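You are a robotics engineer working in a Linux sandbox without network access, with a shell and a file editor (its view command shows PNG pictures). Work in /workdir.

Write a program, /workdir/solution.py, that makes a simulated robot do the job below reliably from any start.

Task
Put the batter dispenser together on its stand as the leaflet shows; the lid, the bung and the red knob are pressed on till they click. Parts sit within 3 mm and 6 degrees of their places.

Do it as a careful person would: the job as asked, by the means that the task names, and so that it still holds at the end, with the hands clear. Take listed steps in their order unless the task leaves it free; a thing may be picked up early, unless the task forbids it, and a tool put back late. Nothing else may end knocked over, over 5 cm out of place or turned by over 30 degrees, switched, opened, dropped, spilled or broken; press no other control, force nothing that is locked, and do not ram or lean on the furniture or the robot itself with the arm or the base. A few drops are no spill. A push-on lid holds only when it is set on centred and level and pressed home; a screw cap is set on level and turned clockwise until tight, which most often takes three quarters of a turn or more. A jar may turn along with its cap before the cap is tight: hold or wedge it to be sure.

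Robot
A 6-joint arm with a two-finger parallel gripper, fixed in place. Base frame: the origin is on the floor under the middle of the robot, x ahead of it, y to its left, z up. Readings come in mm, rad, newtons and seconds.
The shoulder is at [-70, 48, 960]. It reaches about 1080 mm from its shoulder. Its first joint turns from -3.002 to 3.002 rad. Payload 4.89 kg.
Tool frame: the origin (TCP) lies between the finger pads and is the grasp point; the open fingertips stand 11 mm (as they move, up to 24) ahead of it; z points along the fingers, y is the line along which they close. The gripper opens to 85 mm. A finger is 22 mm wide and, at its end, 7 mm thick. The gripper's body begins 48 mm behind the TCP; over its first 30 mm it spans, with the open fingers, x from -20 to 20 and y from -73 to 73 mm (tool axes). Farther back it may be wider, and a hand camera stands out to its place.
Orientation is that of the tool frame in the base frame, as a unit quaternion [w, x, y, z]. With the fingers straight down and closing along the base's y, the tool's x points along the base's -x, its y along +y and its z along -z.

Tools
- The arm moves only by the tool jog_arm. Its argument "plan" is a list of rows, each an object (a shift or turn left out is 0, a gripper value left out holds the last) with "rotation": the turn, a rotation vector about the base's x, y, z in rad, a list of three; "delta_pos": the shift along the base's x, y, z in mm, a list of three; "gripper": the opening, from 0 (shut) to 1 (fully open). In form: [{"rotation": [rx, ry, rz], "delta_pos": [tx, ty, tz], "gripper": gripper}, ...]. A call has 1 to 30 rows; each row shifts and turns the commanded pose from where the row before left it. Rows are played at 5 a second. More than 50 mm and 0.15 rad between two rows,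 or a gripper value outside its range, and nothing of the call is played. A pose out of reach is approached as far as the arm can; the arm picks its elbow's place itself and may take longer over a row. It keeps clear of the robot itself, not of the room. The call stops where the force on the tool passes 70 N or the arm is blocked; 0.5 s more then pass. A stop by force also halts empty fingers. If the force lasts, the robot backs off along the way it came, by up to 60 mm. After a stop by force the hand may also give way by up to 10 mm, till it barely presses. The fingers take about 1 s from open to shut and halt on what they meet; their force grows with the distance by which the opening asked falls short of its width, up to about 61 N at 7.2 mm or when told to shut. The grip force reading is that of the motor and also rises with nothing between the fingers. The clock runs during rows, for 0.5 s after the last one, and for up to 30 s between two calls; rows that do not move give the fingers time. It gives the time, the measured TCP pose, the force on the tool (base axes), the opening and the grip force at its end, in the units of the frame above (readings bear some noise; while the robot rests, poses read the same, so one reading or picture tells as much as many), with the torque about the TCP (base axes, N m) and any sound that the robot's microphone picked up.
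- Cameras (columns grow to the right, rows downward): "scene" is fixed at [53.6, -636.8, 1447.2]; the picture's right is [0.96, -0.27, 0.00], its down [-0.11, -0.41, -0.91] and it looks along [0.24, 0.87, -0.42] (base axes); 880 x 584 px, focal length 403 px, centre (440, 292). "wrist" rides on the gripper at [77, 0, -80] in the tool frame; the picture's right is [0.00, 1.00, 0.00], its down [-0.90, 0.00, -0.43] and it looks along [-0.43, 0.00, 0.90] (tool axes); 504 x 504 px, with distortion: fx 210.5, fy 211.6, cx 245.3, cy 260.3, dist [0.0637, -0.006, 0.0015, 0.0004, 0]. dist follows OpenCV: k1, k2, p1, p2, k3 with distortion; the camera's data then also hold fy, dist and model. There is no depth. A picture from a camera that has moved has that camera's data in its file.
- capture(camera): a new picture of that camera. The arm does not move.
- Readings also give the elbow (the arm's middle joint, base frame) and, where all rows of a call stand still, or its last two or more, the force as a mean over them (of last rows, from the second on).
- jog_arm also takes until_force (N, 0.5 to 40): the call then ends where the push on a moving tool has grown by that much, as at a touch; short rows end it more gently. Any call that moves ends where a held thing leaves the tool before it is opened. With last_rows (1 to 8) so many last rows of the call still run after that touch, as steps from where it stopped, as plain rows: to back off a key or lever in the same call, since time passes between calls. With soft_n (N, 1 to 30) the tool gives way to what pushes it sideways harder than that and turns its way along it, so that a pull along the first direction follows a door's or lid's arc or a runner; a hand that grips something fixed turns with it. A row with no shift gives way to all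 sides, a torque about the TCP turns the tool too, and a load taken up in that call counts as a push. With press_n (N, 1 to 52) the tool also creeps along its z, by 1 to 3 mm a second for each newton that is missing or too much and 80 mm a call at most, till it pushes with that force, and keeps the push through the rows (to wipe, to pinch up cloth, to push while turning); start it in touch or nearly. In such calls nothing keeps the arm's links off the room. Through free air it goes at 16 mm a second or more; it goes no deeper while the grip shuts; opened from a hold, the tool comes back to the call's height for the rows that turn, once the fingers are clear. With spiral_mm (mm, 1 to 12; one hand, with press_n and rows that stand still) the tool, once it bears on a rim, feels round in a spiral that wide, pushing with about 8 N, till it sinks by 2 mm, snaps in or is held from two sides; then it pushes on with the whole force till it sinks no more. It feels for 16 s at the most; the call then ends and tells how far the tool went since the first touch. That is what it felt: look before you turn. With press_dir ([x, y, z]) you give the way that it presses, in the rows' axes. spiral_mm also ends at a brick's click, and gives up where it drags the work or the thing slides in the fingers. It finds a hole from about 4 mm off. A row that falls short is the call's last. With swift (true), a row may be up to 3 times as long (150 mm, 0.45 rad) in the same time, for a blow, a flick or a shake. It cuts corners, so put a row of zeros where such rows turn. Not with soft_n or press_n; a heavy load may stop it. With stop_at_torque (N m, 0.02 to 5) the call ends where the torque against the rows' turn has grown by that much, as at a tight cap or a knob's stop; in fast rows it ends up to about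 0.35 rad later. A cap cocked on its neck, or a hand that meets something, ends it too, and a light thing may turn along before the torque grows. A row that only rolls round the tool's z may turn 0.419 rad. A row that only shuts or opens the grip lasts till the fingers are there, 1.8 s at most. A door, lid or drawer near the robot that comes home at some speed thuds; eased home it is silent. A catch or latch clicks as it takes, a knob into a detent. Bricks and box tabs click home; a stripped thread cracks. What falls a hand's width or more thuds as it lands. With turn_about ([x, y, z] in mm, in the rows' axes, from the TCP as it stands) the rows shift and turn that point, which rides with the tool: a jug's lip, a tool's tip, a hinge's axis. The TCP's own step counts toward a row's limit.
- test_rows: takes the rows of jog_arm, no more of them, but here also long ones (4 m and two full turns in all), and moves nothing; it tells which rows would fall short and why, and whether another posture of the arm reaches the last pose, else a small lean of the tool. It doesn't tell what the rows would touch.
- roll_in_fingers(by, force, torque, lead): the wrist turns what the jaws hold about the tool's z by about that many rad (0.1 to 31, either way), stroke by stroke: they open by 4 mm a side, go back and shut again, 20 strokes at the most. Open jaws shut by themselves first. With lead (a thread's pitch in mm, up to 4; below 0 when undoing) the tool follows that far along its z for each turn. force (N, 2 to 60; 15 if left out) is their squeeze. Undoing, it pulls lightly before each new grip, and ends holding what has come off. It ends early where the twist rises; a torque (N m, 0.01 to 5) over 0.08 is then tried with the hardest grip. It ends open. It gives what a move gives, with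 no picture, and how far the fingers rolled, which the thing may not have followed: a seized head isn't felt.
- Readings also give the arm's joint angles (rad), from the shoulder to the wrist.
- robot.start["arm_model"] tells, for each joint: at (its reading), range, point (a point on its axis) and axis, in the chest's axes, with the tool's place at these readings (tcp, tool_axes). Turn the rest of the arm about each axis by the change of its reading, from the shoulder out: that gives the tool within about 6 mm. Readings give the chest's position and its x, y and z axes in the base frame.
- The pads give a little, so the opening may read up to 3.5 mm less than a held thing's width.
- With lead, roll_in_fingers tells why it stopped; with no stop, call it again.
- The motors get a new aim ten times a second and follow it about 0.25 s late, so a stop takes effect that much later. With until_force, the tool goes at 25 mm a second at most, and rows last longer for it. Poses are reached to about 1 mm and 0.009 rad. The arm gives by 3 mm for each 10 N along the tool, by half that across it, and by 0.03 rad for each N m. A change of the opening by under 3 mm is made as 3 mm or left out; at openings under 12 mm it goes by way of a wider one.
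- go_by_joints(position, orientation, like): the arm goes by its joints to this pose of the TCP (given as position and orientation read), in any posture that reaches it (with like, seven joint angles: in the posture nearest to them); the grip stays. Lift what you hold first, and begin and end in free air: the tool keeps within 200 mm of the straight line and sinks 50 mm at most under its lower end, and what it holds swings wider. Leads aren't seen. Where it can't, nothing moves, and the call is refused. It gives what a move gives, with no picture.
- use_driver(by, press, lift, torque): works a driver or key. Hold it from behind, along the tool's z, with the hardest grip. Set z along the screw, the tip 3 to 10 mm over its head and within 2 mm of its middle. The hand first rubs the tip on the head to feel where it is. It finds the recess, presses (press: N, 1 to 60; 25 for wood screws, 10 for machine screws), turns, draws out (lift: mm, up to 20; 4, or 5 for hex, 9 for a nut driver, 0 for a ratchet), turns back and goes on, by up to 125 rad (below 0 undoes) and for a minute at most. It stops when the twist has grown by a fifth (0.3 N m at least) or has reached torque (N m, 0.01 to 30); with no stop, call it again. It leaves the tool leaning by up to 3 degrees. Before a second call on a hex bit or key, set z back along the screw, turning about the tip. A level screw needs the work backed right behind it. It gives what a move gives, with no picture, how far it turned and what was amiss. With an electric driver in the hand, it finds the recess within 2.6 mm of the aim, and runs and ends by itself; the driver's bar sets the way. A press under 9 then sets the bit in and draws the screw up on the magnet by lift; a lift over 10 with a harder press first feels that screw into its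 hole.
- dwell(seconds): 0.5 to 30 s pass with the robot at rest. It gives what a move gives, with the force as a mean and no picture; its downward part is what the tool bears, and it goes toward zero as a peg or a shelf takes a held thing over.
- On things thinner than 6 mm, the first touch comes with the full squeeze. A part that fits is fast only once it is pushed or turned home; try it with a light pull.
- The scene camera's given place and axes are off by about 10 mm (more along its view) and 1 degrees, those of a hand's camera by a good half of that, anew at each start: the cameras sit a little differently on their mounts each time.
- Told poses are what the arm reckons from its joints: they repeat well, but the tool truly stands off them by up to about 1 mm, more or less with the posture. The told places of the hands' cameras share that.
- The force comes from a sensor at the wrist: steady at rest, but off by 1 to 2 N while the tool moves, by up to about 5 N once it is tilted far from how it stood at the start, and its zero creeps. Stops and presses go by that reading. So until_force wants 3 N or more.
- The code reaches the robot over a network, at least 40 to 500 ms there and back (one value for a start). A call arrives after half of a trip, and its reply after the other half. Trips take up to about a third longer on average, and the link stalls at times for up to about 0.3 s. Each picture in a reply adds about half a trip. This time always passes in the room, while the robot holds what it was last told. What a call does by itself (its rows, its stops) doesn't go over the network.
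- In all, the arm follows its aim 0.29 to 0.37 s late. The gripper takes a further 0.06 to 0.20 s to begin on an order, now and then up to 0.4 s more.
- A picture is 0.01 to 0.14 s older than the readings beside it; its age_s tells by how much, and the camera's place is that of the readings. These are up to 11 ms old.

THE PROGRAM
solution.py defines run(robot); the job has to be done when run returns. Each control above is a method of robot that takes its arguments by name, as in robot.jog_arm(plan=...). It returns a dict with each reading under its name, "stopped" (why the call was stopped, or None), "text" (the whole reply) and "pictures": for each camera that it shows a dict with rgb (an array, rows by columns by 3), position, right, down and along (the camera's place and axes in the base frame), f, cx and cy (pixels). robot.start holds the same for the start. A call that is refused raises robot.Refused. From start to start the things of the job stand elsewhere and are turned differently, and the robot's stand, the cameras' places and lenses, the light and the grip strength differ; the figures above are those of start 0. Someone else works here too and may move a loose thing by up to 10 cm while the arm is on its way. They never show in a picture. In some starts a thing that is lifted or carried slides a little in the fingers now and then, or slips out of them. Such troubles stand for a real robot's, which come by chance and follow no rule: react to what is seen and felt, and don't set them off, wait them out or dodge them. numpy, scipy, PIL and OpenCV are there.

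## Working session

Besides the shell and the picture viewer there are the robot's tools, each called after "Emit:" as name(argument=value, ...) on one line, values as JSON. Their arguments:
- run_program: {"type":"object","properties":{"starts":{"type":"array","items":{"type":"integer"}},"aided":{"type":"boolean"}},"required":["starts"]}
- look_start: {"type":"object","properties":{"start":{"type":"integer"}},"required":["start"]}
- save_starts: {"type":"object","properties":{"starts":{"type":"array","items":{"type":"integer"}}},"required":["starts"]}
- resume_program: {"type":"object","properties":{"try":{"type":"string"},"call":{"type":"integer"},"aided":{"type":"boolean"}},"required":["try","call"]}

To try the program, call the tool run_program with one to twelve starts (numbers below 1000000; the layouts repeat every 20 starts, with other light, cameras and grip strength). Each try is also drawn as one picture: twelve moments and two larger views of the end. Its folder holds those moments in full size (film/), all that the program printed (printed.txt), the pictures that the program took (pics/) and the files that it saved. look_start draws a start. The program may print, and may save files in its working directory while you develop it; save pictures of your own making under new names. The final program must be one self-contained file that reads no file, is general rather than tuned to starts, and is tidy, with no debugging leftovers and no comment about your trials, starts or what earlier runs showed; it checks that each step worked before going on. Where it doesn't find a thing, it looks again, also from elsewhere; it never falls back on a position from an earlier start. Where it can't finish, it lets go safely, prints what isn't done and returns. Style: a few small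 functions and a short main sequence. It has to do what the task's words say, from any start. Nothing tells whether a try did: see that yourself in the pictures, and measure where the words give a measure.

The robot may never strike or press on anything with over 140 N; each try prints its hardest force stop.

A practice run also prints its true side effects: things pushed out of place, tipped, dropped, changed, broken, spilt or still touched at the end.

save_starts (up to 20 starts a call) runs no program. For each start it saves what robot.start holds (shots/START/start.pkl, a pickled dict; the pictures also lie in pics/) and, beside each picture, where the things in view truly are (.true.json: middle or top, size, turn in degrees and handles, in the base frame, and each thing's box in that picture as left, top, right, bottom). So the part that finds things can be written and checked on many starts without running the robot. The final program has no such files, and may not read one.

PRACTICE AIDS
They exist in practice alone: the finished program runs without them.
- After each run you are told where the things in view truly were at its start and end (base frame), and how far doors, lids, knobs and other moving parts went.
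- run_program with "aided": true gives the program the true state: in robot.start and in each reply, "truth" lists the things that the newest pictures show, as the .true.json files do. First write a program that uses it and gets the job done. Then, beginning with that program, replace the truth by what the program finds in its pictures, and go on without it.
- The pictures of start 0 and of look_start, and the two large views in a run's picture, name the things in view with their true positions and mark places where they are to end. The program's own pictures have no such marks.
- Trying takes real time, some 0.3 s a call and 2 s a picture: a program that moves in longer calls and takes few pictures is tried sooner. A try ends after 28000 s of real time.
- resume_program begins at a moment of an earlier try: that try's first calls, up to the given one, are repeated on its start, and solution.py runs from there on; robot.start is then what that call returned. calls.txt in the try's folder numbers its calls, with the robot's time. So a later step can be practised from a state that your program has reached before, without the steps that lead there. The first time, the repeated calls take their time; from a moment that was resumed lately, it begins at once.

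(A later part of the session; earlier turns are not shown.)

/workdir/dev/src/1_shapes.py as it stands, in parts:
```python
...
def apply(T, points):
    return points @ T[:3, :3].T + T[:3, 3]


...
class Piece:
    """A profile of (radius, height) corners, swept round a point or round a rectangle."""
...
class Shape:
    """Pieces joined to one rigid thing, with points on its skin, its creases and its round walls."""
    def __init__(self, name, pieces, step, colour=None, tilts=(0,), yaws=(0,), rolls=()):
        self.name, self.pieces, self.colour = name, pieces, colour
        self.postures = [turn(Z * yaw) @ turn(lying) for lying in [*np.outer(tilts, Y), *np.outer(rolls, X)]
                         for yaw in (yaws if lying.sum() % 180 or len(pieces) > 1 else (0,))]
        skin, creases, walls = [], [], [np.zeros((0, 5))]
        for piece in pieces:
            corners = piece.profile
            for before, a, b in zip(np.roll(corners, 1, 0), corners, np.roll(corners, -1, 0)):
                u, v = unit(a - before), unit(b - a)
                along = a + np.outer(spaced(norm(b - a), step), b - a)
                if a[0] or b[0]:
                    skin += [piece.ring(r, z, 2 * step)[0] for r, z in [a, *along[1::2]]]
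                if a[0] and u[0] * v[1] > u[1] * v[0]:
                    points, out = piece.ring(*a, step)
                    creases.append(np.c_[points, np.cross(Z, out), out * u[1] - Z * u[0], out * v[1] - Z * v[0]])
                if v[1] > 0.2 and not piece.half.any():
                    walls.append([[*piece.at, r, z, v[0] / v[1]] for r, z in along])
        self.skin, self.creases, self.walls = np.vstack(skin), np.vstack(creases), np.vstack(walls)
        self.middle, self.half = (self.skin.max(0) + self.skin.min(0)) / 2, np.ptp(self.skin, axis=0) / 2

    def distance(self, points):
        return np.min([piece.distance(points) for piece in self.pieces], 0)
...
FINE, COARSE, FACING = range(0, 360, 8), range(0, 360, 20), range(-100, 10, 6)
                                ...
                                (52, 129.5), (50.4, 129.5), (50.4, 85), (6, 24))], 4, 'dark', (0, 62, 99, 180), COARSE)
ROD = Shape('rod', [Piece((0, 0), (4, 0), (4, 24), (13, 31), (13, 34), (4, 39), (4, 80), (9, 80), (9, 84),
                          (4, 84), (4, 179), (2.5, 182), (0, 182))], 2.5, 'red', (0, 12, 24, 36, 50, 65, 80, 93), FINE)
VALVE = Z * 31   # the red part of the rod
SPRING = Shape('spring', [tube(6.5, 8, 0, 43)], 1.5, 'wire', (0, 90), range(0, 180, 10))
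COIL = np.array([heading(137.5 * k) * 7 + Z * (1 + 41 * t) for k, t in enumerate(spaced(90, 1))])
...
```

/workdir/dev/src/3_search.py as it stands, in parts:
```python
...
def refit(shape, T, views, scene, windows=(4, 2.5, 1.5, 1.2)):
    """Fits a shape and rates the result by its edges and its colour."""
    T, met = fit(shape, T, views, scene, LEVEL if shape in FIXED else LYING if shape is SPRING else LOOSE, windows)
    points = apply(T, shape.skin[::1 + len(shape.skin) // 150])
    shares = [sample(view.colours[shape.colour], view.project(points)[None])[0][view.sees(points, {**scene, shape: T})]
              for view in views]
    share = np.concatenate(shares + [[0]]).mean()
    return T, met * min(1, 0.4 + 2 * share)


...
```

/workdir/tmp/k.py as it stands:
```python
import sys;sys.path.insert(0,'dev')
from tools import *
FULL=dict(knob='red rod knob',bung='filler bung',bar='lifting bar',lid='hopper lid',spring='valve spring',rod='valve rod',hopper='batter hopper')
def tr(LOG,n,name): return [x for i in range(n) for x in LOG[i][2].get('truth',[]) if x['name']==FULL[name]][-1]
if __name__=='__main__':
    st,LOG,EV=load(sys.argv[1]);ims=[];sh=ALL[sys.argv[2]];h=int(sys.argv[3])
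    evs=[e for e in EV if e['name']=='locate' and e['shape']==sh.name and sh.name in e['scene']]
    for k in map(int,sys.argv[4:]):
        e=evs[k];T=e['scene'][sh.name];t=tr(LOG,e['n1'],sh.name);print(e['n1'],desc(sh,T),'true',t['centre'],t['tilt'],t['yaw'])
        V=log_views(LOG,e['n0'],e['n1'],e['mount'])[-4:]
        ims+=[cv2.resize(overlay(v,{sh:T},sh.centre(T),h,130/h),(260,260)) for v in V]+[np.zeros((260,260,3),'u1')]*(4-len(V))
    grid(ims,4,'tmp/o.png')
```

```bash
cd /workdir && cat dev/src/4_arm.py
```

```text
# ---------------------------------------------------------------- the arm

CAMERA = Shape('camera', [block(64, 101, -20, 20, -118, -78), block(30, 70, -18, 18, -128, -100),
                          block(-57, -30, -16, 16, -122, -80)], 4)
TABLE = Shape('bench', [block(-900, 900, -900, 900, -40, 0)], 200)
NEIGHBOURS = Shape('neighbours', [block(500, 900, -250, 600, 0, 270), block(-900, -500, -250, 600, 0, 270)], 200)
DOWN, GIVE = turn(Y * 180), 0.015


def posture_for(tool, give=0):
    """The joint angles (rad) for a tool pose and points along the wrist and forearm; None if out of reach.

    Poses are chosen well inside the arm's range. With give, the ways between them may come nearer to its ends.
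    """
    x, _, z = tool[:3, :3].T
    wrist = tool[:3, 3] - 242 * z
    w = wrist - BASE - 960 * Z
    q1 = np.arctan2(w[1], w[0]) - np.arcsin(134 / max(np.hypot(w[0], w[1]), 134))
    out = np.array([np.cos(q1), np.sin(q1), 0])
    side = np.cross(Z, out)
    link = unit(np.cross(z, side))
    ahead, up = (w - 100 * link) @ out, (w - 100 * link)[2]
    cosine = (ahead ** 2 + up ** 2 - 425 ** 2 - 392 ** 2) / (2 * 425 * 392)
    q6 = np.arctan2(x @ np.cross(link, z), -x @ link)
    if not -0.8 - give < cosine < 0.97 + give or abs(q6) > 2.9 + 8 * give or abs(z @ side) > 0.92 + give:
        return None
    q3 = np.arccos(cosine)
    q2 = np.arctan2(ahead, up) - np.arctan2(392 * np.sin(q3), 425 + 392 * cosine)
    end, forearm = wrist - 100 * link - 134 * side, out * np.sin(q2 + q3) + Z * np.cos(q2 + q3)
    links = [wrist, wrist - 50 * link, *np.linspace(wrist - 100 * link, end, 3), *(end - np.outer((60, 120, 180), forearm))]
    return np.array([q1, np.arctan2(-link[2], link @ out), np.arccos(z @ side), q6]), np.array(links)


def leg(start, end, mm=22, degrees=4):
    """Poses along a straight move. The wrist's joints turn evenly, so that none passes its stop."""
    a, b = posture_for(start, GIVE), posture_for(end, GIVE)
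    if a and b and abs(a[0] - b[0]).max() > 0.5:
        count = int(max(np.degrees(abs(a[0] - b[0])).sum() / degrees, norm(end[:3, 3] - start[:3, 3]) / mm)) + 1
        turns = [turn(Z * q1) @ turn(Y * q4) @ turn(X * (90 - q5)) @ turn(-Z * q6) @ DOWN
                 for q1, q4, q5, q6 in np.degrees(np.linspace(a[0], b[0], count + 1))]
    else:
        count = int(max(norm(turn_between(start, end)) / degrees, norm(end[:3, 3] - start[:3, 3]) / mm)) + 1
        turns = [turn(t * turn_between(start, end)) @ start for t in np.linspace(0, 1, count + 1)]
    return [pose(p, R[:3, :3]) for p, R in zip(np.linspace(start[:3, 3], end[:3, 3], count + 1), turns)]


@lru_cache(maxsize=None)
def hull(gap):
    """Points on the hand and camera, each with the room it needs: little at the fingertips, more behind."""
    skin = hand(gap).skin
    points = np.vstack([skin[skin[:, 2] > -15], skin[skin[:, 2] <= -15][::3], CAMERA.skin[::2]])
    return points, 0.7 + np.clip(0.06 * (fingertip(gap) - 5 - points[:, 2]), 0, 8)


def room(tool, gap, scene, load=np.zeros((0, 3)), give=0):
    """The least spare room of hand, arm and load at a tool pose, up to 12; negative if there is none."""
    if not (posture := posture_for(tool, give)):
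        return -99
    points, needs = hull(round(gap))
    spare = distance(apply(tool, np.vstack([points, load])), scene, 22) - np.r_[needs, np.full(len(load), -1.5)]
    return min(12, spare.min(), distance(posture[1], scene, 75).min() - 62)


def clear(tools, *hand_and_scene, margin=0):
    return all(room(tool, *hand_and_scene) >= margin for tool in tools)


def raised(tool, height):
    """A pose lifted to a height, and drawn towards the robot if the reach asks for that."""
    tool = pose(Z * max(0, height - tool[2, 3])) @ tool
    shifted = (pose(unit(BASE - tool[:3, 3] * [1, 1, 0]) * back) @ tool for back in range(0, 200, 10))
    return next((T for T in shifted if posture_for(T)), tool)


def route(start, end, gaps, scene, load):
    """Corner poses of the lowest clear way from start to end: up and across at one opening, down at another."""
    webs = [np.linspace(-Y, Y, 20) * gap / 2 + Z * fingertip(gap) for gap in gaps]
    before, after = ((gap, scene, np.vstack([load, web]), GIVE) for gap, web in zip(gaps, webs))
    for wanted, height in product((10, 3, 0), range(800, 1201, 40)):
        first, last = min(wanted, room(start, *before) - 1.5), min(wanted, room(end, *after) - 1.5)
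        up, over = raised(start, height), raised(end, height)
        across = leg(up, over) + leg(pose(Z * -20) @ up, pose(Z * -20) @ over)[1:]
        if (clear(across, *before, margin=max(0, min(first, last))) and clear(leg(start, up), *before, margin=first)
                and clear(leg(over, end), *after, margin=max(-1.5, last))):
            return up, over, end
    raise Trouble('no clear way')


class Arm:
    """The robot's controls, with its latest readings."""

    def __init__(self, robot):
        self.robot, self.mount, self.clicks = robot, np.eye(4), 0
        self.note(robot.start)
        picture = robot.start['pictures']['wrist']
        self.eye = inv(self.tool) @ View(picture, self.tool, self.gap, self.mount).told

    def note(self, reading):
        w, x, y, z = reading['orientation']
        self.tool = pose(reading['position'], Rotation.from_quat([x, y, z, w]).as_matrix())
        self.gap, self.force = reading['finger_gap'], np.array(reading['wrist_force'])
        self.stopped, self.roll = reading.get('stopped'), reading['joint angles'][-1]
        self.clicks += any(sound in str(reading.get('heard')) for sound in ('snap', 'click'))

    def follow(self, poses, **options):
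        """Goes through some poses, a row for each. Tells whether it got there without a stop."""
        rows = [{'delta_pos': (b - a)[:3, 3].tolist(), 'rotation': np.radians(turn_between(a, b)).tolist()}
                for a, b in zip([self.tool, *poses], [*poses, poses[-1]])]
        for first in range(0, len(rows), 30):
            self.note(self.robot.jog_arm(plan=rows[first:first + 30], **options))
            if self.stopped:
                return False
        return True

    def move(self, goal, mm=35, **options):
        return self.follow(leg(self.tool, goal, mm, 8)[1:], **options)

    def is_at(self, goal, mm, degrees):
        return norm((goal - self.tool)[:3, 3]) < mm and norm(turn_between(self.tool, goal)) < degrees

    def set_gap(self, gap):
        self.note(self.robot.jog_arm(plan=[{'gripper': gap / 85}, {'delta_pos': [0, 0, 0]}]))

    def press(self):
        """Presses down harder and harder until something clicks, and eases off again. Tells whether it clicked."""
        clicks = self.clicks
        for _ in range(9):
            if self.clicks > clicks or self.force[2] > 50 or not self.move(pose(Z * -5) @ self.tool, 2):
                break
        for _ in range(4):
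            if self.force[2] > 4:
                self.move(pose(Z * 0.4 * (self.force[2] - 2)) @ self.tool, 4)
        return self.clicks > clicks

    def look(self):
        return View(self.robot.capture(camera='wrist')['pictures']['wrist'], self.tool, self.gap, self.mount)


# ---------------------------------------------------------------- planning

def viewpoints(target, size, eye, scene, bounds, count):
    """Tool poses from which the camera sees a spot well from different sides."""
    chosen, around = [], target + size * np.array([Z, X, -X, Y, -Y]) * 0.4
    for side in np.linspace(0, 360, count, endpoint=False) + bearing(BASE - target) + 180 / count * (1 - count % 2):
        options = product((45, 62, 76, 30), (0, 50, 110), (0, 20, -20, 40, -40))
        for rise, further, aside in sorted(options, key=lambda o: abs(o[0] - 47) + o[1] / 3 + abs(o[2]) / 2):
            sight = pose(target) @ turn(Z * (side + aside)) @ turn(Y * (90 - rise)) @ pose(Z * (140 + size + further))
            tool = sight @ turn(Y * 188) @ turn(Z * -90) @ inv(eye)
            hidden = [shape.hides(apply(inv(T), around), apply(inv(T), sight[:3, 3]), -0.5) for shape, T in scene.items()]
            if np.any(hidden, 0).sum() < 2 and clear(leg(tool, raised(tool, 1000)), 85, {**scene, **bounds}, margin=10):
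                chosen.append(tool)
                break
    return sorted(chosen, key=lambda tool: posture_for(tool)[0][3])


LEANS = (0, 8, -8, 16, -16, 24, -24, 30, -30, 36, -36, 41, -41, 45, -45, 50, -50, 56, -56)
FLIPS = {SPRING: pose(Z * 43) @ turn(Y * 180), BAR: pose(Z * 14) @ turn(X * 180)}
SPINS = {LID: (0,), BAR: (0, 180)}
# The places where a part is gripped: (point between the pads, width there, how far the fingertips pass it).
HOLDS = {HOPPER: [((0, 51, 121), 3, 10), ((0, -51, 121), 3, 10), ((0, 0, 10), 16, 8)],
         ROD: [((0, 0, z), 8, 11) for z in (171, 140, 120, 100, 60)],
         SPRING: [((0, 0, 38), 16, 7), ((0, 0, 30), 16, 5)], LID: [((0, 0, 23), 27, 10)],
         BUNG: [((0, 0, 18), 16, 6), ((0, 0, 21), 16, 4), ((0, 0, 8.5), 27, 5)],
         BAR: [((x, 0, 8), 20, 6) for x in (0, 14, -14, 26, -26)], KNOB: [((0, 0, 13), 28, 6)]}
# How far over its seat a part is brought, and the most that the tool may lean there.
ENTRIES = {HOPPER: (50, 57), ROD: (60, 57), SPRING: (108, 27), LID: (68, 27), BUNG: (22, 27), BAR: (36, 42),
           KNOB: (24, 18)}
# The postures in which a toppled part may be set down on its way to standing upright.
STEPS = {SPRING: np.outer((0, 8), Y), LID: np.outer((0,), Y), BUNG: np.outer((0, 15, 54, 111), Y),
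         BAR: np.outer((0, 48, -48), X), KNOB: np.outer((0, 15, 78, 99), Y)}


@dataclass
class Grasp:
    cost: float
    tool: np.ndarray        # the tool's pose when the fingers shut
    part: np.ndarray        # the part's pose at that moment
    width: float
    opening: float = 0
    hover: np.ndarray = None

    @property
    def held(self):
        return inv(self.tool) @ self.part


def like_poses(shape, T):
    """Poses that cannot be told from a part's pose, each tilted about its own y axis if the part is round."""
    poses = [P for P in (T, T @ FLIPS[shape]) if tilt(P) < 100] if shape in FLIPS else [T]
    if shape in SPINS:
        return poses
    return [pose(P[:3, 3]) @ turn(Z * bearing(P[:3, 2])) @ turn(Y * tilt(P)) @ turn(Z * spin)
            for P in poses for spin in range(0, 360, 30 if tilt(P) > 160 else 360)]


def between_pads(shape, T, tip, reach):
    """From where to where along the closing line a part lies between pads whose tips are at a pose."""
    x, y, z = apply(inv(tip) @ T, shape.skin).T
    y = y[(abs(x) < 11) & (abs(y) < reach) & (z < 0)]
    return (y.min(), y.max()) if y.size else (0, 0)


def grasps(shape, T):
    """Ways to take a part by its holds, with the tool leaning about the line along which the fingers close."""
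    for part in like_poses(shape, T):
        sides = range(0, 360, 15) if tilt(part) < 25 or shape is HOPPER else (0, 15, 165, 180, 195, 345)
        for (rank, (point, width, depth)), side, degrees in product(enumerate(HOLDS[shape]), (0, 180) if shape is BAR else sides, LEANS):
            hold = part @ turn(Z * side) @ pose(point)
            centred = hold @ turn(Y * (np.degrees(np.arctan2(hold[2, 0], hold[2, 2])) + degrees)) @ DOWN
            filler_hidden = abs(side - 180) / 3 if shape is LID else 0
            for aside, deep in ((0, depth), (0, 3.5), (3.5, 4), (6.5, 3.5))[:4 if abs(degrees) > 20 else 2]:
                tip = centred @ pose([aside * np.sign(centred[2, 0]), 0, deep])
                if shape is not BUNG or abs(np.ptp(between_pads(shape, part, tip, 20)) - width) < 1.5:
                    cost = lean(tip) ** 2 / 25 + 6 * rank + 3 * (aside + depth - deep) + filler_hidden
                    yield Grasp(cost, tip @ pose(Z * -fingertip(width)), part, width)


def squared(T, tool, pivot):
    """The bar's pose once the pads have turned it into line with them."""
    across = max([*T.T[1:3, :3], *-T.T[1:3, :3]], key=lambda face: face @ tool[:3, 1])
    return nudged(T, pivot, np.r_[0, 0, 0, Rotation.align_vectors(tool[:3, 1], across)[0].as_rotvec(degrees=True)])


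def rough_grasps(shape, T):
    """Ways to take a small part that are good enough to bring it into the open."""
    spots = {BAR: np.outer((0, 14, -14, 26, -26), X), SPRING: np.outer((0, 14, -14), Z)}.get(shape, np.zeros((1, 3)))
    sides = [side for side in range(0, 360, 15) if shape is not BAR or abs(heading(side)[1]) < 0.6]
    upright = turn(Z * bearing(T[:3, 0 if shape is BAR else 2]))
    for spot, side, pitch, roll in product(spots, sides, (*LEANS, 63, -63, 70, -70), (0, 12, -12, 22, -22)):
        pivot = pose(apply(T, shape.middle + spot))
        centred = pivot @ upright @ turn(Z * side) @ turn(Y * pitch) @ turn(X * roll) @ DOWN
        whole = np.ptp(between_pads(shape, T, centred @ pose(Z * 8), 60))
        end_on = shape is SPRING and not spot.any() and abs(centred[:3, 1] @ T[:3, 2]) > 0.97
        if (whole < 33 or end_on) and posture_for(centred):
            part = squared(T, centred, pivot) if shape is BAR else T
            for aside, deep in product((0, 7, -7), (4, 1.5, -4)):
                low, high = between_pads(shape, T, centred @ pose([aside, 0, deep]), 60)
                if high - low > whole - 1.5 and (swing := norm(turn_between(T, part))) < 33:
                    cost = pitch ** 2 / 25 + 2 * abs(roll) + 3 * swing + 4 * whole + 5 * (abs(aside) - deep) + norm(spot)
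                    yield Grasp(cost, centred @ pose([aside, (low + high) / 2, deep - fingertip(whole)]), part, whole)


def approach(grasp, shape, scene):
    """Finds an opening and a hover pose from which the hand can come in, shut and lift; else bars the grasp."""
    others, load = without(scene, shape), apply(grasp.held, shape.skin[::3])
    ways = (45 * Z, -45 * grasp.tool[:3, 2], -110 * grasp.tool[:3, 2])
    for spare, way in product((14, 9, 5), ways) if room(grasp.tool, grasp.width, others) >= 0 else ():
        opening, hover = grasp.width + spare, pose(way) @ grasp.tool
        if room(grasp.tool, opening, scene) >= 0:
            path = leg(grasp.tool, hover, 8)[1:] + leg(hover, raised(hover, 1000))[1:]
            if clear(path, opening, scene) and clear(path, grasp.width, others, load):
                grasp.opening, grasp.hover, grasp.cost = opening, hover, grasp.cost + 6 * (14 - spare)
                return
    grasp.cost = np.inf


def best_move(shape, options, goals, rise, most, scene):
    """The cheapest grasp that also lets a part down at one of some like goals: (grasp, tool pose there)."""
    best, others = (np.inf, None), without(scene, shape)
    options = [(grasp, goals[0] @ inv(grasp.held)) for grasp in options]
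    options = [(grasp, lean(tool) ** 2 / 25) for grasp, tool in options
               if lean(tool) < most and apply(tool, hull(round(grasp.width + 14))[0])[:, 2].min() > scene[BOARD][2, 3] + 8.7]
    for grasp, extra in sorted(options, key=lambda entry: entry[0].cost + entry[1]):
        if grasp.cost + extra < best[0] and not grasp.opening:
            approach(grasp, shape, scene)
        if grasp.cost + extra < best[0]:
            tools = [tool for goal in goals if posture_for(tool := goal @ inv(grasp.held))]
            for tool in sorted(tools, key=lambda tool: abs(posture_for(tool)[0][3])):
                if room(tool, grasp.width, others) >= 0 and clear(leg(tool, pose(Z * rise) @ tool), grasp.width + 14, others):
                    best = grasp.cost + extra, (grasp, tool)
                    break
    return best[1]


def free_spots(scene, count=3):
    """The spots on the boards that have most room round them."""
    grid = np.array(list(product(range(-70, 71, 10), range(-100, 101, 10), [8.5])), float)
    spots = np.vstack([apply(scene[board], grid) for board in (BOARD, RACK)])
    standing = np.vstack([apply(T, shape.skin) for shape, T in without(scene, TABLE, NEIGHBOURS).items()])
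    standing = standing[standing[:, 2] > spots[:, 2].max() + 4][::4]
    space = (norm((spots[:, None] - standing)[..., :2], axis=2) - 0.4 * np.minimum(standing[:, 2] - BENCH, 150)).min(1)
    space = np.minimum(space, 850 - norm((spots - BASE)[:, :2], axis=1))
    for _ in range(count):
        yield (spot := spots[space.argmax()])
        space[norm(spots - spot, axis=1) < 50] = -np.inf


def plan(shape, seat, scene, ahead=True):
    """Gives a grasp, the tool's pose at the far end and whether that is the part's seat; None if there is no way.

    A part that cannot go straight to its seat is turned further upright or brought into the open,
    to a place from which the job can go on.
    """
    T, others = like_poses(shape, scene[shape])[0], without(scene, shape)
    proper, seats = list(grasps(shape, T)), [seat @ turn(Z * spin) for spin in SPINS.get(shape, range(0, 360, 15))]
    if (tilt(T) < 25 or shape not in STEPS) and (move := best_move(shape, proper, seats, *ENTRIES[shape], scene)):
        return *move, True
    steps, same = [turn(step) for step in STEPS.get(shape, ()) if 20 < tilt(T) - norm(step) < 93], pose(axes=settled(shape, T)[:3, :3])
    if shape is BAR and tilt(T) > 50:
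        proper = [grasp for grasp in rough_grasps(shape, T) if grasp.width < 16.5]
    for options, posture in [(proper, step) for step in steps] + ahead * [(proper, same), (None, same)]:
        options = list(rough_grasps(shape, T)) if options is None else options
        goals = [shape.resting(turn(Z * yaw) @ posture, spot) for spot in free_spots(others) for yaw in range(0, 360, 30)]
        goals = [goal for goal in goals if distance(apply(goal, shape.skin) + Z * 9, others, 9).min() > 8]
        while goals and (move := best_move(shape, options, goals, 45, 75, scene)):
            after = move[1] @ move[0].held
            if not ahead or plan(shape, seat, {**scene, shape: settled(shape, after)}, False):
                return *move, False
            goals = [goal for goal in goals if norm(turn_between(goal, after)) > 1]


def settled(shape, T):
    """The pose in which a part comes to rest when it is let go: upright unless it is tilted far."""
    spot = np.r_[shape.centre(T)[:2], apply(T, shape.skin)[:, 2].min()]
    return shape.resting(turn(Z * bearing(T[:3, 0])), spot) if tilt(T) < 50 else T
```

```bash
cd /workdir && cat dev/src/5_job.py
```

```text
# ---------------------------------------------------------------- the job

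ORDER = (HOPPER, ROD, SPRING, LID, BUNG, BAR, KNOB)
CLICKS = (LID, BUNG, KNOB)
# Each part's seat: the thing that centres it, the point of that thing, and the height above the bench.
SEATS = {HOPPER: (STAND, (0, -12, 160), 66), ROD: (HOPPER, (0, 0, 20), 67), SPRING: (ROD, (0, 0, 182), 151),
         LID: (HOPPER, (0, 0, 129), 189), BUNG: (LID, (34, 0, 13), 196), BAR: (LID, (0, 0, 33), 222),
         KNOB: (LID, (0, 0, 33), 236)}
# Survey poses: bearing and distance from the base, height, turn of the hand, outward lean.
SURVEY = ((76, 660, 1060, 0, 0), (64, 680, 1060, 70, 0), (50, 560, 1050, 0, 28), (50, 640, 1060, 0, 0),
          (36, 680, 1060, -70, 0), (20, 640, 1060, 0, 0))
FAIR = 0.42


class Job:
    def __init__(self, robot):
        self.arm, self.scene, self.done = Arm(robot), {}, []
        self.bounds, self.area = {TABLE: pose([500, 500, BENCH])}, np.ones(PLACES.shape[:2], bool)
        self.ruled_out = {shape: ~self.area for shape in CUES}
        self.part = self.gripped = self.held = self.clicked = None
        self.variations = cycle([(0, 0, 0), (-7, 50, 60), (7, 100, -60)])

    # ---- moving

    def travel(self, goal, gap=None):
        """Takes the hand, with what it holds, to a pose by a clear way. The last leg stops at a touch."""
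        arm, gap = self.arm, gap or self.arm.gap
        load = apply(self.held, self.part.skin[::3]) if self.part else np.zeros((0, 3))
        for corner in route(arm.tool, goal, (arm.gap, gap), {**self.scene, **self.bounds}, load):
            if corner is goal and abs(gap - arm.gap) > 1 and not self.part:
                arm.set_gap(gap)
            guard = {'until_force': 8} if corner is goal else {}
            if not arm.is_at(corner, 3, 1.5) and not (arm.move(corner, **guard) and arm.is_at(corner, 8, 4)):
                raise Trouble(f'the arm stopped on its way ({arm.stopped})')

    def settle(self, goal):
        """Takes out what is left of the error in the hand's pose."""
        if not self.arm.is_at(goal, 0.4, 0.4):
            self.arm.move(goal, 5, until_force=8)

    # ---- finding things

    def survey(self):
        """Pictures of the whole work area, from other places than the last time."""
        views, (aside, further, twist) = [], next(self.variations)
        for side, out, height, roll, outward in SURVEY:
            self.travel(pose(BASE) @ turn(Z * (side + aside)) @ pose([out + further, 0, height]) @ turn(Y * -outward)
                        @ turn(Z * (roll + twist)) @ DOWN, 85)
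            views.append(self.arm.look())
        return views

    def look_at(self, shape, T, count=4):
        """Close pictures of a thing from all round."""
        top = max(45, apply(T, shape.skin)[:, 2].max() - BENCH)
        bounds = {**self.bounds, TABLE: pose(Z * top) @ self.bounds[TABLE]}
        tools = viewpoints(shape.centre(T), norm(shape.half), self.arm.eye, without(self.scene, shape), bounds, count)
        views = []
        for tool in tools[::1 if self.arm.roll < 0 else -1]:
            self.travel(tool, 85)
            views.append(self.arm.look())
        return views

    def seek(self, shape, views, area):
        """Searches an area of the bench, and the dispenser too if a part may have fallen on it."""
        results = [search(shape, views, self.scene, area)]
        if results[0][1] < SURE and self.gripped is not None and shape is ORDER[len(self.done)]:
            for level in {SEATS[shape][2], min(SEATS[shape][2], SEATS[BUNG][2])}:
                results.append(search(shape, views, self.scene, area & near(self.seat(HOPPER)[:3, 3], 60), level))
        return max(results, key=lambda result: result[1])

    def spot(self, shape, views, enough=0.25):
        """Looks for a thing in some pictures of the work area. Tells whether it is there."""
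        T, merit = self.seek(shape, views, self.area & ~self.ruled_out[shape])
        if merit > enough:
            self.scene[shape] = T
        return merit > enough

    def find(self, shape, views, enough=0.3):
        """Looks for a thing in some pictures of the work area, and in fresh ones if it is not in those."""
        for _ in range(4):
            if views and self.spot(shape, views, enough):
                return
            views += self.survey()
            if self.gripped is not None:
                views += self.look_at(STAND, self.scene[STAND])
        raise Hopeless(f'the {shape.name} was not found')

    def take_stock(self):
        """Finds everything on the bench, and measures the camera's mount on the stand."""
        scene, views = self.scene, []
        self.arm.move(raised(self.arm.tool, 1060))
        self.find(STAND, views, 0.15)
        for _ in range(2):
            self.calibrate(views)
        wood = np.argwhere(blur(plan_view('wood', views, {}, 0, self.area), 2) > 0.4)[:, ::-1].astype(np.int32)
        self.area = cv2.fillConvexPoly(np.zeros(self.area.shape, np.uint8), cv2.convexHull(wood), 1) > 0
        self.area &= near(scene[STAND][:3, 3], 490)
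        self.find(LEAFLET, views)
        self.area &= distance(PLACES, {LEAFLET: scene[LEAFLET] @ pose(Z * 200)}, 300) > 215
        for shape in (HOPPER, ROD):
            self.find(shape, views)
        self.calibrate(views + self.look_at(STAND, scene[STAND]))
        for shape in (RACK, BOARD):
            self.find(shape, views, FAIR)
        for shape in (HOPPER, ROD, LID, KNOB, BAR, BUNG, SPRING):
            self.spot(shape, views)
        self.bounds[NEIGHBOURS] = pose(scene[STAND][:3, 3]) @ turn(Z * bearing((scene[BOARD] - scene[RACK])[:3, 3]))

    def calibrate(self, views):
        """Fits the stand and the camera's mount together. The foot is nearly square, so each side is tried."""
        results, ring = [], self.seat(HOPPER)
        for spin in (0, 90, 180, 270):
            for view in views:
                view.camera = view.told @ self.arm.mount
            start = nudged(self.scene[STAND], ring, [0, 0, 0, 0, 0, spin])
            T, met = fit(STAND, start, views, self.scene, WITH_MOUNT, (9, 7, 5, 4, 4, 2.5, 1.5, 1.2))
            results.append((met, T, inv(views[0].told) @ views[0].camera))
        _, self.scene[STAND], self.arm.mount = max(results, key=lambda result: result[0])
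        self.bounds[TABLE] = pose(self.scene[STAND][:3, 3])
        for view in views:
            view.camera = view.told @ self.arm.mount

    def review(self):
        """Looks over the whole bench again after a mishap, as anything loose may have moved."""
        views, scene = self.survey(), self.scene
        if fit(STAND, scene[STAND], views, scene, TIGHT)[1] < FAIR:
            on_stand = {shape: inv(scene[STAND]) @ scene.pop(shape) for shape in self.done}
            self.spot(STAND, views, 0.2)
            self.calibrate(views + self.look_at(STAND, scene[STAND]))
            scene.update({shape: scene[STAND] @ T for shape, T in on_stand.items()})
        for shape in (RACK, BOARD, *ORDER[len(self.done):]):
            if shape not in scene or fit(shape, scene[shape], views, scene, TIGHT)[1] < FAIR:
                self.spot(shape, views, FAIR if shape in FIXED else 0.25)

    def check_others(self, shape, views):
        """Follows up the things close to a part that are in plain view but not where they were."""
        centre = shape.centre(self.scene[shape])
        for other, T in without(self.scene, shape, STAND, LEAFLET, *self.done).items():
            if distance(centre[None], {other: T}, 120)[0] < 120 and share_seen(other, T, views, self.scene) > 0.6:
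                if fit(other, T, views, self.scene, TIGHT)[1] < 0.25:
                    T, merit = search(other, views, self.scene, self.area & near(other.centre(T), 130))
                    if merit > FAIR:
                        self.scene[other] = T

    def locate(self, shape):
        """Gets a part's exact pose from close pictures, following it if it has been moved."""
        self.ruled_out[shape][:] = False
        for _ in range(6):
            if shape not in self.scene:
                self.find(shape, [], 0.25)
            guess = self.scene[shape]
            views = self.look_at(shape, guess)
            results = [self.seek(shape, views, self.area & near(shape.centre(guess), 130)),
                       refit(shape, guess, views, self.scene)] if len(views) > 1 else [(None, 0)]
            T, merit = max(results, key=lambda result: result[1])
            if merit < FAIR:
                del self.scene[shape]
                self.ruled_out[shape] |= near(shape.centre(guess), 20)
                continue
            if shape is KNOB:
                T = orient_knob(T, views, self.scene)
            self.scene[shape] = settled(shape, T) if shape in (BUNG, KNOB) and tilt(T) < 6 else T
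            self.check_others(shape, views)
            if norm(shape.centre(T) - shape.centre(guess)) < 35:
                return
        raise Hopeless(f'the {shape.name} was not found')

    # ---- handling

    def seat(self, shape):
        """The pose in which a part belongs."""
        carrier, point, height = SEATS[shape]
        x, y, _ = apply(self.scene[carrier], np.array(point))
        return pose([x, y, self.scene[STAND][2, 3] + height], self.scene[STAND][:3, :3])

    def pick(self, shape, grasp):
        arm = self.arm
        self.travel(grasp.hover, grasp.opening)
        self.settle(grasp.hover)
        empty = arm.force[2]
        T, met = fit(shape, self.scene[shape], [arm.look()], self.scene, TIGHT)
        if met < 0.25 or norm(shape.centre(T) - shape.centre(self.scene[shape])) > 2.5:
            raise Trouble(f'the {shape.name} is not where it was')
        if not arm.move(grasp.tool, 4, until_force=7) and not arm.is_at(grasp.tool, 2, 3):
            arm.move(grasp.hover, 10)
            raise Trouble(f'the fingers met something on the way to the {shape.name}')
        arm.set_gap(0)
        if not max(1, 0.6 * grasp.width - 1) < arm.gap < grasp.width + 4:
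            arm.set_gap(grasp.opening)
            arm.move(grasp.hover, 10)
            raise Trouble(f'the fingers missed the {shape.name}')
        self.gripped = inv(arm.tool) @ grasp.part
        self.gripped[1, 3] = grasp.held[1, 3]
        self.part, self.held = shape, self.gripped
        del self.scene[shape]
        if shape is HOPPER:
            self.ease_out(empty)
        arm.move(grasp.hover, 10)
        self.check_hold()

    def ease_out(self, empty):
        """Rocks the hopper out of the rack's ring, where it may stick. The load tells if the rack comes along."""
        arm = self.arm
        start, ring = arm.tool, pose(apply(arm.tool @ self.held, Z * 90))
        if norm(ring[:3, 3] - apply(self.scene[RACK], np.array([-5, 50, 100]))) > 20:
            return
        for degrees in (2, -2.5, 3, -3.5, 2, -3):
            rocking = [nudged(start, ring, [0, 0, 0.7 * k, *heading(90 * k) * degrees]) for k in range(1, 17)]
            arm.follow(rocking + [pose(Z * 13) @ start])
            if empty - arm.force[2] < 4.2:
                return
            arm.move(start, 5)
        self.release()
        raise Trouble('the hopper sticks in the rack')

    def check_hold(self):
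        """Makes sure that the part is still in the fingers, and measures how a long one has slid and turned there."""
        arm, shape = self.arm, self.part
        if arm.gap < 1:
            raise Trouble(f'the {shape.name} slipped out')
        if shape not in (HOPPER, ROD, LID, BAR):
            return
        view, start = arm.look(), arm.tool @ self.gripped
        pads = arm.tool @ pose(Z * (fingertip(arm.gap) - 5))
        ways = [(np.eye(4), np.r_[-Z, 0, 0, 0], range(0, 15, 2)), (pads, np.r_[0, 0, 0, Y], (0, 3, -3, 6, -6)),
                (start, np.r_[0, 0, 0, Z], (0, 4, -4, 8, -8, 12, -12))]
        for pivot, way, amounts in ways[:3 if shape is LID else 2]:
            starts = [nudged(start, pivot, way * amount) for amount in amounts]
            fits = [fit_edges(shape, T, [view], {}, IN_HAND, (3, 2, 1.5, 1.2), arm.tool[:3, :3]) for T in starts]
            best = np.argmax([met - 0.006 * abs(amount) for (_, met), amount in zip(fits, amounts)])
            start, (T, met) = starts[best], fits[best]
        if met > 0.35:
            self.held = inv(arm.tool) @ T

    def release(self, rise=45):
        """Opens the fingers and draws the hand up."""
        arm = self.arm
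        self.scene[self.part], self.part = arm.tool @ self.held, None
        arm.set_gap(arm.gap + 14)
        arm.move(pose(Z * rise) @ arm.tool, 15)

    def keep_low(self, goal):
        """Carries the held part towards a pose as far as it can go just over the bench, where a fall is short."""
        arm, way = self.arm, []
        hand_and_scene = arm.gap, {**self.scene, **self.bounds}, apply(self.held, self.part.skin[::3])
        for tool in leg(arm.tool, pose([*goal[:2, 3], arm.tool[2, 3]], goal[:3, :3]), 25, 8)[1:]:
            if norm((goal - tool)[:2, 3]) < 150 or not clear(leg(tool, raised(tool, 1040)), *hand_and_scene, margin=10):
                break
            way.append(tool)
        if way and not arm.follow(way):
            raise Trouble(f'the arm stopped on its way ({arm.stopped})')

    def set_down(self, tool):
        """Puts the held part down on a board."""
        shape = self.part
        self.travel(pose(Z * 45) @ tool)
        self.check_hold()
        lowest = apply(tool @ self.held, shape.skin)[:, 2].min() - self.scene[BOARD][2, 3] - 8
        self.arm.move(pose(Z * (8 - lowest)) @ tool, 10, until_force=6)
        self.arm.move(pose(Z * (-1.5 - lowest)) @ tool, 1.5, until_force=3.5)
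        self.release()
        self.scene[shape] = settled(shape, self.scene[shape])

    def insert(self, shape, tool):
        """Brings the held part over its seat and puts it in, aiming anew if it does not go."""
        arm, rise = self.arm, ENTRIES[shape][0]
        self.keep_low(tool)
        self.travel(pose(Z * rise) @ tool)
        for _ in range(3):
            self.check_hold()
            self.check_carrier(shape)
            tool = aimed(shape, self.seat(shape), arm.tool @ self.held) @ inv(self.held)
            self.settle(pose(Z * rise) @ tool)
            if self.lower(shape, tool):
                return self.release(rise)
            arm.move(pose(Z * rise) @ tool, 10)
        raise Trouble(f'the {shape.name} does not go in')

    def check_carrier(self, shape):
        """Makes sure, from over its seat, that what is to take a part has not moved."""
        scene = {**self.scene, shape: self.arm.tool @ self.held}
        if fit(STAND, scene[STAND], [self.arm.look()], scene, TIGHT)[1] < 0.25:
            raise Trouble('the stand has moved')

    def lower(self, shape, tool):
        """Lowers the held part into its seat, and presses it if it is one that clicks. Tells whether it is home."""
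        arm, clicks = self.arm, self.arm.clicks
        arm.move(pose(Z * (1 if shape is SPRING else -2)) @ tool, 3, until_force=5)
        short = (arm.tool - tool)[2, 3]
        if shape not in CLICKS:
            return short < (25 if shape is SPRING else 3.5)
        if arm.clicks > clicks or (arm.gap > 1 and short < 17 and arm.press()):
            self.clicked = shape
        return self.clicked is shape

    def inspect(self, shape):
        """Measures a part that has been put in. Tells whether it sits in its place."""
        seat = aimed(shape, self.seat(shape), self.scene[shape])
        views = self.look_at(shape, seat, 3)
        T, met = fit_edges(shape, seat, views, self.scene, (2, 2, 2, 1.5, 1.5, 4), (4, 2.5, 1.5, 1.2))
        self.scene[shape] = T
        return met > 0.3 and norm(shape.centre(T) - shape.centre(seat)) < 3.5 and norm(turn_between(seat, T)) < 5

    def seems_in(self, shape):
        if shape in CLICKS:
            return self.clicked is shape
        return shape in self.scene and norm(shape.centre(self.scene[shape]) - shape.centre(self.seat(shape))) < 8

    def carry(self, shape):
        """Takes a part to its seat, or one move nearer to that."""
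        if not (move := plan(shape, self.seat(shape), {**self.scene, **self.bounds})):
            raise Trouble(f'no way to take the {shape.name}')
        grasp, tool, final = move
        self.pick(shape, grasp)
        if final:
            self.insert(shape, tool)
        else:
            self.set_down(tool)

    def assemble(self, shape):
        """Gets one part into its place, starting afresh after each mishap."""
        upset, mishaps = False, 0
        for _ in range(14):
            try:
                self.empty_hand()
                if (inspected := self.seems_in(shape)) and (self.inspect(shape) or shape in CLICKS):
                    return self.done.append(shape)
                if upset:
                    self.review()
                upset = False
                self.locate(shape)
                if inspected or not self.seems_in(shape):
                    self.carry(shape)
            except Trouble as trouble:
                print(trouble)
                upset, mishaps = True, mishaps + 1
                if mishaps > 5:
                    break
        raise Hopeless(f'the {shape.name} could not be put in')

    def empty_hand(self):
        """Sets down what the hand still holds on a free spot. What fell over its seat is looked for there first."""
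        if not (shape := self.part):
            return
        T, scene = self.arm.tool @ self.held, {**self.scene, **self.bounds}
        if self.arm.gap < 1:
            if norm((T - self.seat(shape))[:2, 3]) < 30:
                self.scene[shape] = self.seat(shape)
            self.part = None
            return
        tools = (shape.resting(turn(Z * yaw) @ pose(axes=T[:3, :3]), spot) @ inv(self.held)
                 for spot in free_spots(scene, 6) for yaw in range(0, 360, 30))
        tool = next((tool for tool in tools if clear([tool, pose(Z * 45) @ tool], self.arm.gap + 14, scene)), None)
        if tool is None:
            raise Trouble(f'no free spot for the {shape.name}')
        self.set_down(tool)

    def withdraw(self):
        """Leaves the hand empty and clear. With no way to a free spot, a part is put down where it is."""
        try:
            self.empty_hand()
        except Trouble:
            self.arm.move(pose(Z * (BENCH - self.arm.tool[2, 3])) @ self.arm.tool, 4, until_force=4)
            self.release()
        self.travel(raised(self.arm.tool, 1080))


def aimed(shape, seat, now):
    """The seat, spun to the one of its like poses that is nearest to the part's present pose."""
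    likes = [seat @ turn(Z * spin) for spin in SPINS.get(shape, range(360))]
    likes += [T @ FLIPS[shape] for T in likes if shape in FLIPS]
    return min(likes, key=lambda T: -np.trace(T[:3, :3].T @ now[:3, :3]))


def run(robot):
    job = Job(robot)
    try:
        try:
            job.take_stock()
            for part in ORDER:
                job.assemble(part)
        finally:
            job.withdraw()
    except (Trouble, Hopeless, robot.Refused) as trouble:
        print(trouble)
    left = [part.name for part in ORDER if part not in job.done]
    print('Not in place: ' + ', '.join(left) if left else 'The dispenser is put together.')
```

```bash
cd /workdir && cat dev/debug_tail.py dev/drops.py tmp/rod.py dev/d.sh; ls runs | tail -20; df -h . | tail -1
```

```text
# ======== development only ========
import pickle as _pk, time as _time, traceback as _tb
_LOG, _EV, _TXT, _print, _M = [], [], [], print, []
def print(*a): _TXT.append(f"\n  !#{len(_LOG)} " + ' '.join(map(str, a))[-700:] + ' ')
def _say(t): _TXT.append(t + ' ')
class _Rec:
    def __init__(s, r): s.r, s.start, s.Refused, s.t, s.truth = r, r.start, r.Refused, 0, {}
    def __getattr__(s, n):
        def call(**k):
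            o = getattr(s.r, n)(**k); _LOG.append((n, k, {a: b for a, b in o.items() if a != 'text'})); s.t = o.get('time', s.t)
            if o.get('heard'): _say(f"<{o['heard']}>")
            if 'press_n' in k: _say(f"<spiral #{len(_LOG)}>")
            if o.get('stopped') and 'until_force' not in k: _say(f"<#{len(_LOG)} {o['stopped'][:50]}>")
            if 'truth' in o: s.truth = {x['name'].split()[-1]: x for x in o['truth'] if 'crank' not in x['name']}
            return o
        return call
def _err(job, sh):
    t, T = job.arm.robot.truth.get(sh.name), job.scene.get(sh)
    if T is None: return 'none'
    return f"t{tilt(T):.0f}" + (f"/{t['tilt']} e{norm(sh.centre(T) - t['centre']):.1f}" if t else '')
def _wrap(name):
    f = getattr(Job, name)
    def g(self, *a, **k):
        n0 = len(_LOG); sh = a[0] if a and isinstance(a[0], Shape) else self.part; _M.clear()
        if name == 'assemble': _say(f"\n{sh.name}#{n0}:")
        if name == 'pick': _say(f"P({tilt(a[1].part):.0f} L{lean(a[1].tool):.0f} w{a[1].width:.0f}+{a[1].opening - a[1].width:.0f})")
        if name == 'set_down': _say(f"D({tilt(a[0] @ self.held):.0f} L{lean(a[0]):.0f})")
        if name == 'review': _say('review')
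        try: r = f(self, *a, **k)
        finally:
            _EV.append(dict(name=name, shape=sh and sh.name, n0=n0, n1=len(_LOG), mount=self.arm.mount, held=self.held, gripped=self.gripped, part=self.part and self.part.name, tool=self.arm.tool,
                            scene={s.name: T for s, T in self.scene.items()}, bounds={s.name: T for s, T in self.bounds.items()}, area=np.packbits(self.area), done=[s.name for s in self.done]))
        best = max([m for n, m in _M if sh and n == sh.name] + [0])
        if name == 'locate': _say(f"loc({_err(self, sh)} m{best}" + (f" @{sh.centre(inv(self.scene[STAND]) @ self.scene[sh]).round().astype(int).tolist()})".replace(', ', ',') if sh in self.scene and 'review ' in _TXT[-3:] else ')'))
        if name == 'spot' and (not r or best < 33): _say(f"spot({sh.name} m{best})")
        if name == 'inspect': _say(f"insp({'ok' if r else 'BAD'} {_err(self, sh)} m{best} {(inv(self.seat(sh)) @ sh.centre(self.scene[sh]).tolist().__add__([1]))[:3].__sub__(sh.middle).round(1)}" + (f" y{bearing((inv(self.seat(sh)) @ self.scene[sh])[:3, 0]):.0f})" if sh in SPINS else ')'))
        if name == 'check_hold':
            d = sh.centre(self.held) - sh.centre(self.gripped); t = self.arm.robot.truth.get(sh.name)
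            e = norm(sh.centre(self.arm.tool @ self.held) - t['centre']) if t else 0
            if best: _say(f"h{best}" + (f"(slid {norm(d):.1f} e{e:.1f})" if norm(d) > 1.5 or e > 1.5 else ''))
        if name == 'lower': _say(f"low({'' if r else 'NO '}{self.arm.tool[2, 3] - a[1][2, 3]:.1f})")
        return r
    setattr(Job, name, g)
def _merit(name):
    f = globals()[name]
    def g(*a, **k):
        n = len(_M); r = f(*a, **k); del _M[n:]; _M.append((a[0].name, round(r[1] * 100))); return r
    globals()[name] = g
for _n in ('fit_edges', 'fit', 'refit', 'search'): _merit(_n)
for _n in ('locate', 'inspect', 'spot', 'calibrate', 'check_hold', 'pick', 'insert', 'lower', 'set_down', 'review', 'assemble'): _wrap(_n)
_run = run
def run(robot):
    rec = _Rec(robot)
    try: _run(rec)
    except Exception: print(_tb.format_exc())
    _pk.dump((robot.start, _LOG, _EV), open('log.pkl', 'wb'))
    _say(f't={rec.t} cpu={_time.process_time():.0f}')
    open('dbg.txt', 'w').write(''.join(_TXT) + '\n'); _print(_TXT[-2].strip()[-200:])

# ---- practice: let parts fall on purpose (_DROP: expected number of drops per part)
_init = Job.__init__
def _i(self, robot):
    _init(self, robot); rng = np.random.default_rng(int(robot.start['pictures']['wrist']['rgb'].sum()))
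    left = {s: int(_DROP.get(s.name, 0) + rng.random()) for s in ORDER}; follow = self.arm.follow; arm = self.arm; st = dict(d=None)
    def f(poses, **o):
        if not self.part: st['d'] = None
        elif left[self.part] > 0 and not (len(poses) == 17 and self.part is HOPPER and norm((poses[-1] - arm.tool)[:3, 3]) < 20):
            if st['d'] is None: st['d'] = rng.uniform(*_DROP.get('at', (100, 520)))
            steps = np.cumsum([norm((b - a)[:3, 3]) for a, b in zip([arm.tool, *poses], poses)])
            if steps[-1] > st['d'] and (k := int(np.argmax(steps > st['d'])) + 1) < 26:
                left[self.part] -= 1; ps = poses[:k + 2]; st['d'] = None
                rows = [{'delta_pos': (b - a)[:3, 3].tolist(), 'rotation': np.radians(turn_between(a, b)).tolist()} for a, b in zip([arm.tool, *ps], ps)]
                rows[max(0, len(rows) - 3)]['gripper'] = min(1, (arm.gap + 20) / 85)
                robot.jog_arm(plan=rows + [{'delta_pos': [0, 0, 0]}] * 2); arm.set_gap(0); arm.stopped = 'INDUCED'
                _say(f"<drop {(inv(self.scene[STAND]) @ arm.tool)[:3, 3].round().astype(int).tolist()}>")
                return False
            st['d'] -= steps[-1]
        return follow(poses, **o)
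    arm.follow = f
Job.__init__ = _i
_assemble = Job.assemble
def _a(self, shape):
    if ORDER.index(shape) > max(ORDER.index(s) for s in ORDER if s.name in _DROP): raise Hopeless('enough')
    return _assemble(self, shape)
Job.assemble = _a
import sys;sys.path.insert(0,'dev');sys.path.insert(0,'tmp')
from tools import *
from k import tr
st,LOG,EV=load('025_start111');t=tr(LOG,110,'rod');V=log_views(LOG,75,110,EV[-1]['mount']);c=np.array(t['centre'])
V=sorted([v for v in V if v.framed(v.project(c[None]))[0]],key=lambda v:norm(v.project(c[None])-250))[:4]
sc=without(scene_of(EV[-1]),ROD)
best=max((refit(ROD,pose(c)@turn(Z*y)@turn(Y*93)@pose(-ROD.middle),V,sc,(8,4,2.5,1.5,1.2)) for y in range(0,360,5)),key=lambda r:r[1]);T=best[0]
print(desc(ROD,T),bearing(T[:3,2]),best[1],fit(ROD,T,V,sc,TIGHT)[1])
# rectified strips along the rod
ims=[]
for v in V[:4]:
    side=unit(np.cross(T[:3,2],v.camera[:3,3]-c));z,r=np.meshgrid(np.arange(-10,190,1/6),np.arange(-18,18,1/6))
    im=cv2.remap(v.lens['rgb'][:,:,::-1].copy(),v.project(T[:3,3]+z[...,None]*T[:3,2]+r[...,None]*side).astype('f4'),None,cv2.INTER_CUBIC)
    for k in range(0,190,10): cv2.line(im,((k+10)*6,0),((k+10)*6,14),(255,0,0));cv2.putText(im,str(k),((k+10)*6+2,12),0,.35,(255,0,0))
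    for rr,zz in ROD.pieces[0].profile:
        for s in(1,-1): cv2.circle(im,(int((zz+10)*6),int((s*rr+18)*6)),2,(0,255,0),-1)
    ims.append(im);print(np.degrees(np.arccos(unit(v.camera[:3,3]-apply(T,VALVE))@T[:3,2])).round())
cv2.imwrite('tmp/o.png',np.vstack(ims))
#!/bin/bash
# only the lines of dbg.txt that are out of the ordinary
for d in /workdir/runs/$1*; do echo "== ${d##*/} $(grep -o 't=[0-9.]* cpu=.*' $d/dbg.txt)"; grep -E '!#|D\(|NO|BAD|spot|slid [3-9]|slid [0-9][0-9]|thud|stopped|review' $d/dbg.txt | grep -v 'put together' | sed 's/stopped in row [0-9]*: the held thing left the tool; th[^>)]*/LEFT/g; s/insp(ok[^)]*)/ok/g' | cut -c1-${2:-420}; done
022_start84
022_start85
022_start87
022_start88
022_start90
022_start93
023_start100
023_start102
023_start107
023_start88
023_start90
023_start93
024_start103
024_start106
024_start112
024_start115
025_start103
025_start106
025_start109
025_start111
/dev/vda        252G  2.4G   79G   3% /
```

```bash
cd /workdir && python - <<'E'
import re
p='dev/src/1_shapes.py';s=open(p).read()
old=s[s.index("ROD = Shape('rod'"):s.index("SPRING = Shape(")]
new='''ROD = Shape('rod', [Piece((0, 0), (4.5, 0), (6.6, 3), (6.6, 29.5), (12.5, 30), (12.5, 33), (4, 38), (4, 81), (9, 81),
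                          (9, 85), (4, 85), (4, 179), (2.5, 182), (0, 182))],
            2.5, 'red', (0, 12, 24, 36, 50, 65, 80, 93), FINE)
VALVE = Z * 32   # the rod is red only here
ROD.coloured = ROD.skin[abs(ROD.skin[:, 2] - VALVE[2]) < 3]
'''
s=s.replace(old,new)
s=s.replace("""        self.middle, self.half = (self.skin.max(0) + self.skin.min(0)) / 2, np.ptp(self.skin, axis=0) / 2
""","""        self.middle, self.half = (self.skin.max(0) + self.skin.min(0)) / 2, np.ptp(self.skin, axis=0) / 2
        self.coloured = self.skin[::1 + len(self.skin) // 150]
""")
open(p,'w').write(s)
p='dev/src/3_search.py';s=open(p).read()
s=s.replace("points = apply(T, shape.skin[::1 + len(shape.skin) // 150])","points = apply(T, shape.coloured)")
open(p,'w').write(s)
E
python tmp/rod.py; cat tmp/k.py; for r in 025_start103 025_start106 025_start109 025_start111; do cat runs/$r/dbg.txt | cut -c1-600; done
```

```text
[394.9 325.  743.8] tilt 94 yaw 169 -10.910678422359233 0.558534253168209 0.5607226170484786
40.0
84.0
74.0
129.0
import sys;sys.path.insert(0,'dev')
from tools import *
FULL=dict(knob='red rod knob',bung='filler bung',bar='lifting bar',lid='hopper lid',spring='valve spring',rod='valve rod',hopper='batter hopper')
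def tr(LOG,n,name): return [x for i in range(n) for x in LOG[i][2].get('truth',[]) if x['name']==FULL[name]][-1]
if __name__=='__main__':
    st,LOG,EV=load(sys.argv[1]);ims=[];sh=ALL[sys.argv[2]];h=int(sys.argv[3])
    evs=[e for e in EV if e['name']=='locate' and e['shape']==sh.name and sh.name in e['scene']]
    for k in map(int,sys.argv[4:]):
        e=evs[k];T=e['scene'][sh.name];t=tr(LOG,e['n1'],sh.name);print(e['n1'],desc(sh,T),'true',t['centre'],t['tilt'],t['yaw'])
        V=log_views(LOG,e['n0'],e['n1'],e['mount'])[-4:]
        ims+=[cv2.resize(overlay(v,{sh:T},sh.centre(T),h,130/h),(260,260)) for v in V]+[np.zeros((260,260,3),'u1')]*(4-len(V))
    grid(ims,4,'tmp/o.png')
spot(stand m31) 
hopper#21: loc(t0/0 e1.2 m57) P(0 L0 w3+14) h57(slid 1.2 e2.2) h55(slid 1.3 e2.4) low(-1.7) insp(ok t0/0 e1.1 m65 [ 0.6 -0.2 -1.1]) 
rod#56: loc(t0/0 e0.5 m60) P(0 L0 w8+14) h61 <drop [104, 105, 394]> 
  !#76 the arm stopped on its way (INDUCED) review loc(t0/0 e0.6 m53 @[105,103,99]) P(0 L0 w8+14) h63 <thud> <drop [17, 7, 425]> 
  !#109 the arm stopped on its way (INDUCED) insp(BAD t1/85 e249.7 m6 [ 1.1 -0.4  2.1]) review spot(rod m26) spot(rod m32) spot(rod m30) spot(rod m32) spot(rod m32) 
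  !#284 the rod was not found 
  !#284 Not in place: rod, spring, lid, bung, bar, knob t=739.5 cpu=138 
spot(stand m30) 
hopper#21: loc(t0/0 e0.8 m67) P(0 L0 w3+14) h68 h66 low(-0.2) insp(ok t0/0 e0.8 m71 [ 0.4 -0.7 -0.9]) 
rod#55: loc(t0/0 e0.9 m65) P(0 L0 w8+14) h73 <thud> <drop [135, 83, 425]> 
  !#75 the arm stopped on its way (INDUCED) review loc(t0/0 e0.2 m63 @[137,83,99]) P(0 L0 w8+14) h80 <thud> <drop [136, 85, 425]> 
  !#106 the arm stopped on its way (INDUCED) review loc(t0/0 e0.8 m63 @[136,85,99]) P(0 L0 w8+14) <#134 stopped in row 6: the held thing left the tool; th> 
  !#134 the rod slipped out review loc(t0/0 e0.5 m63 @[137,86,99]) P(0 L0 w8+14) h76 h71 low(0.5) insp(ok t0/0 e1.6 m56 [0.  0.2 0.9]) 
  !#183 enough 
  !#183 Not in place: spring, lid, bung, bar, knob t=442.4 cpu=63 
spot(stand m27) 
hopper#21: loc(t0/0 e1.7 m58) P(0 L0 w3+14) h63 h58(slid 0.7 e1.7) low(-1.0) insp(ok t0/0 e1.1 m61 [-0.4  0.  -1.1]) 
rod#55: loc(t0/0 e0.3 m57) P(0 L0 w8+14) h65 <drop [0, -12, 423]> 
  !#75 the arm stopped on its way (INDUCED) insp(BAD t0/28 e29.5 m11 [ 1.4 -0.1 -0.5]) review spot(rod m17) spot(rod m16) spot(rod m18) spot(rod m9) 
  !#186 the rod was not found 
  !#186 Not in place: rod, spring, lid, bung, bar, knob t=477.5 cpu=71 
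spot(stand m25) 
hopper#21: loc(t0/0 e0.7 m69) P(0 L0 w3+14) h69 h67(slid 1.9 e0.7) low(-0.8) insp(ok t0/0 e0.4 m73 [-0.6 -0.4 -0.9]) 
rod#55: loc(t0/0 e1.1 m63) P(0 L0 w8+14) h70 <thud> <drop [71, -108, 424]> 
  !#75 the arm stopped on its way (INDUCED) review spot(rod m27) spot(rod m23) spot(rod m29) spot(rod m28) spot(rod m24) spot(rod m28) spot(rod m27) spot(rod m23) spot(rod m29) 
  !#343 the rod was not found 
  !#343 Not in place: rod, spring, lid, bung, bar, knob t=1011.0 cpu=133 
```

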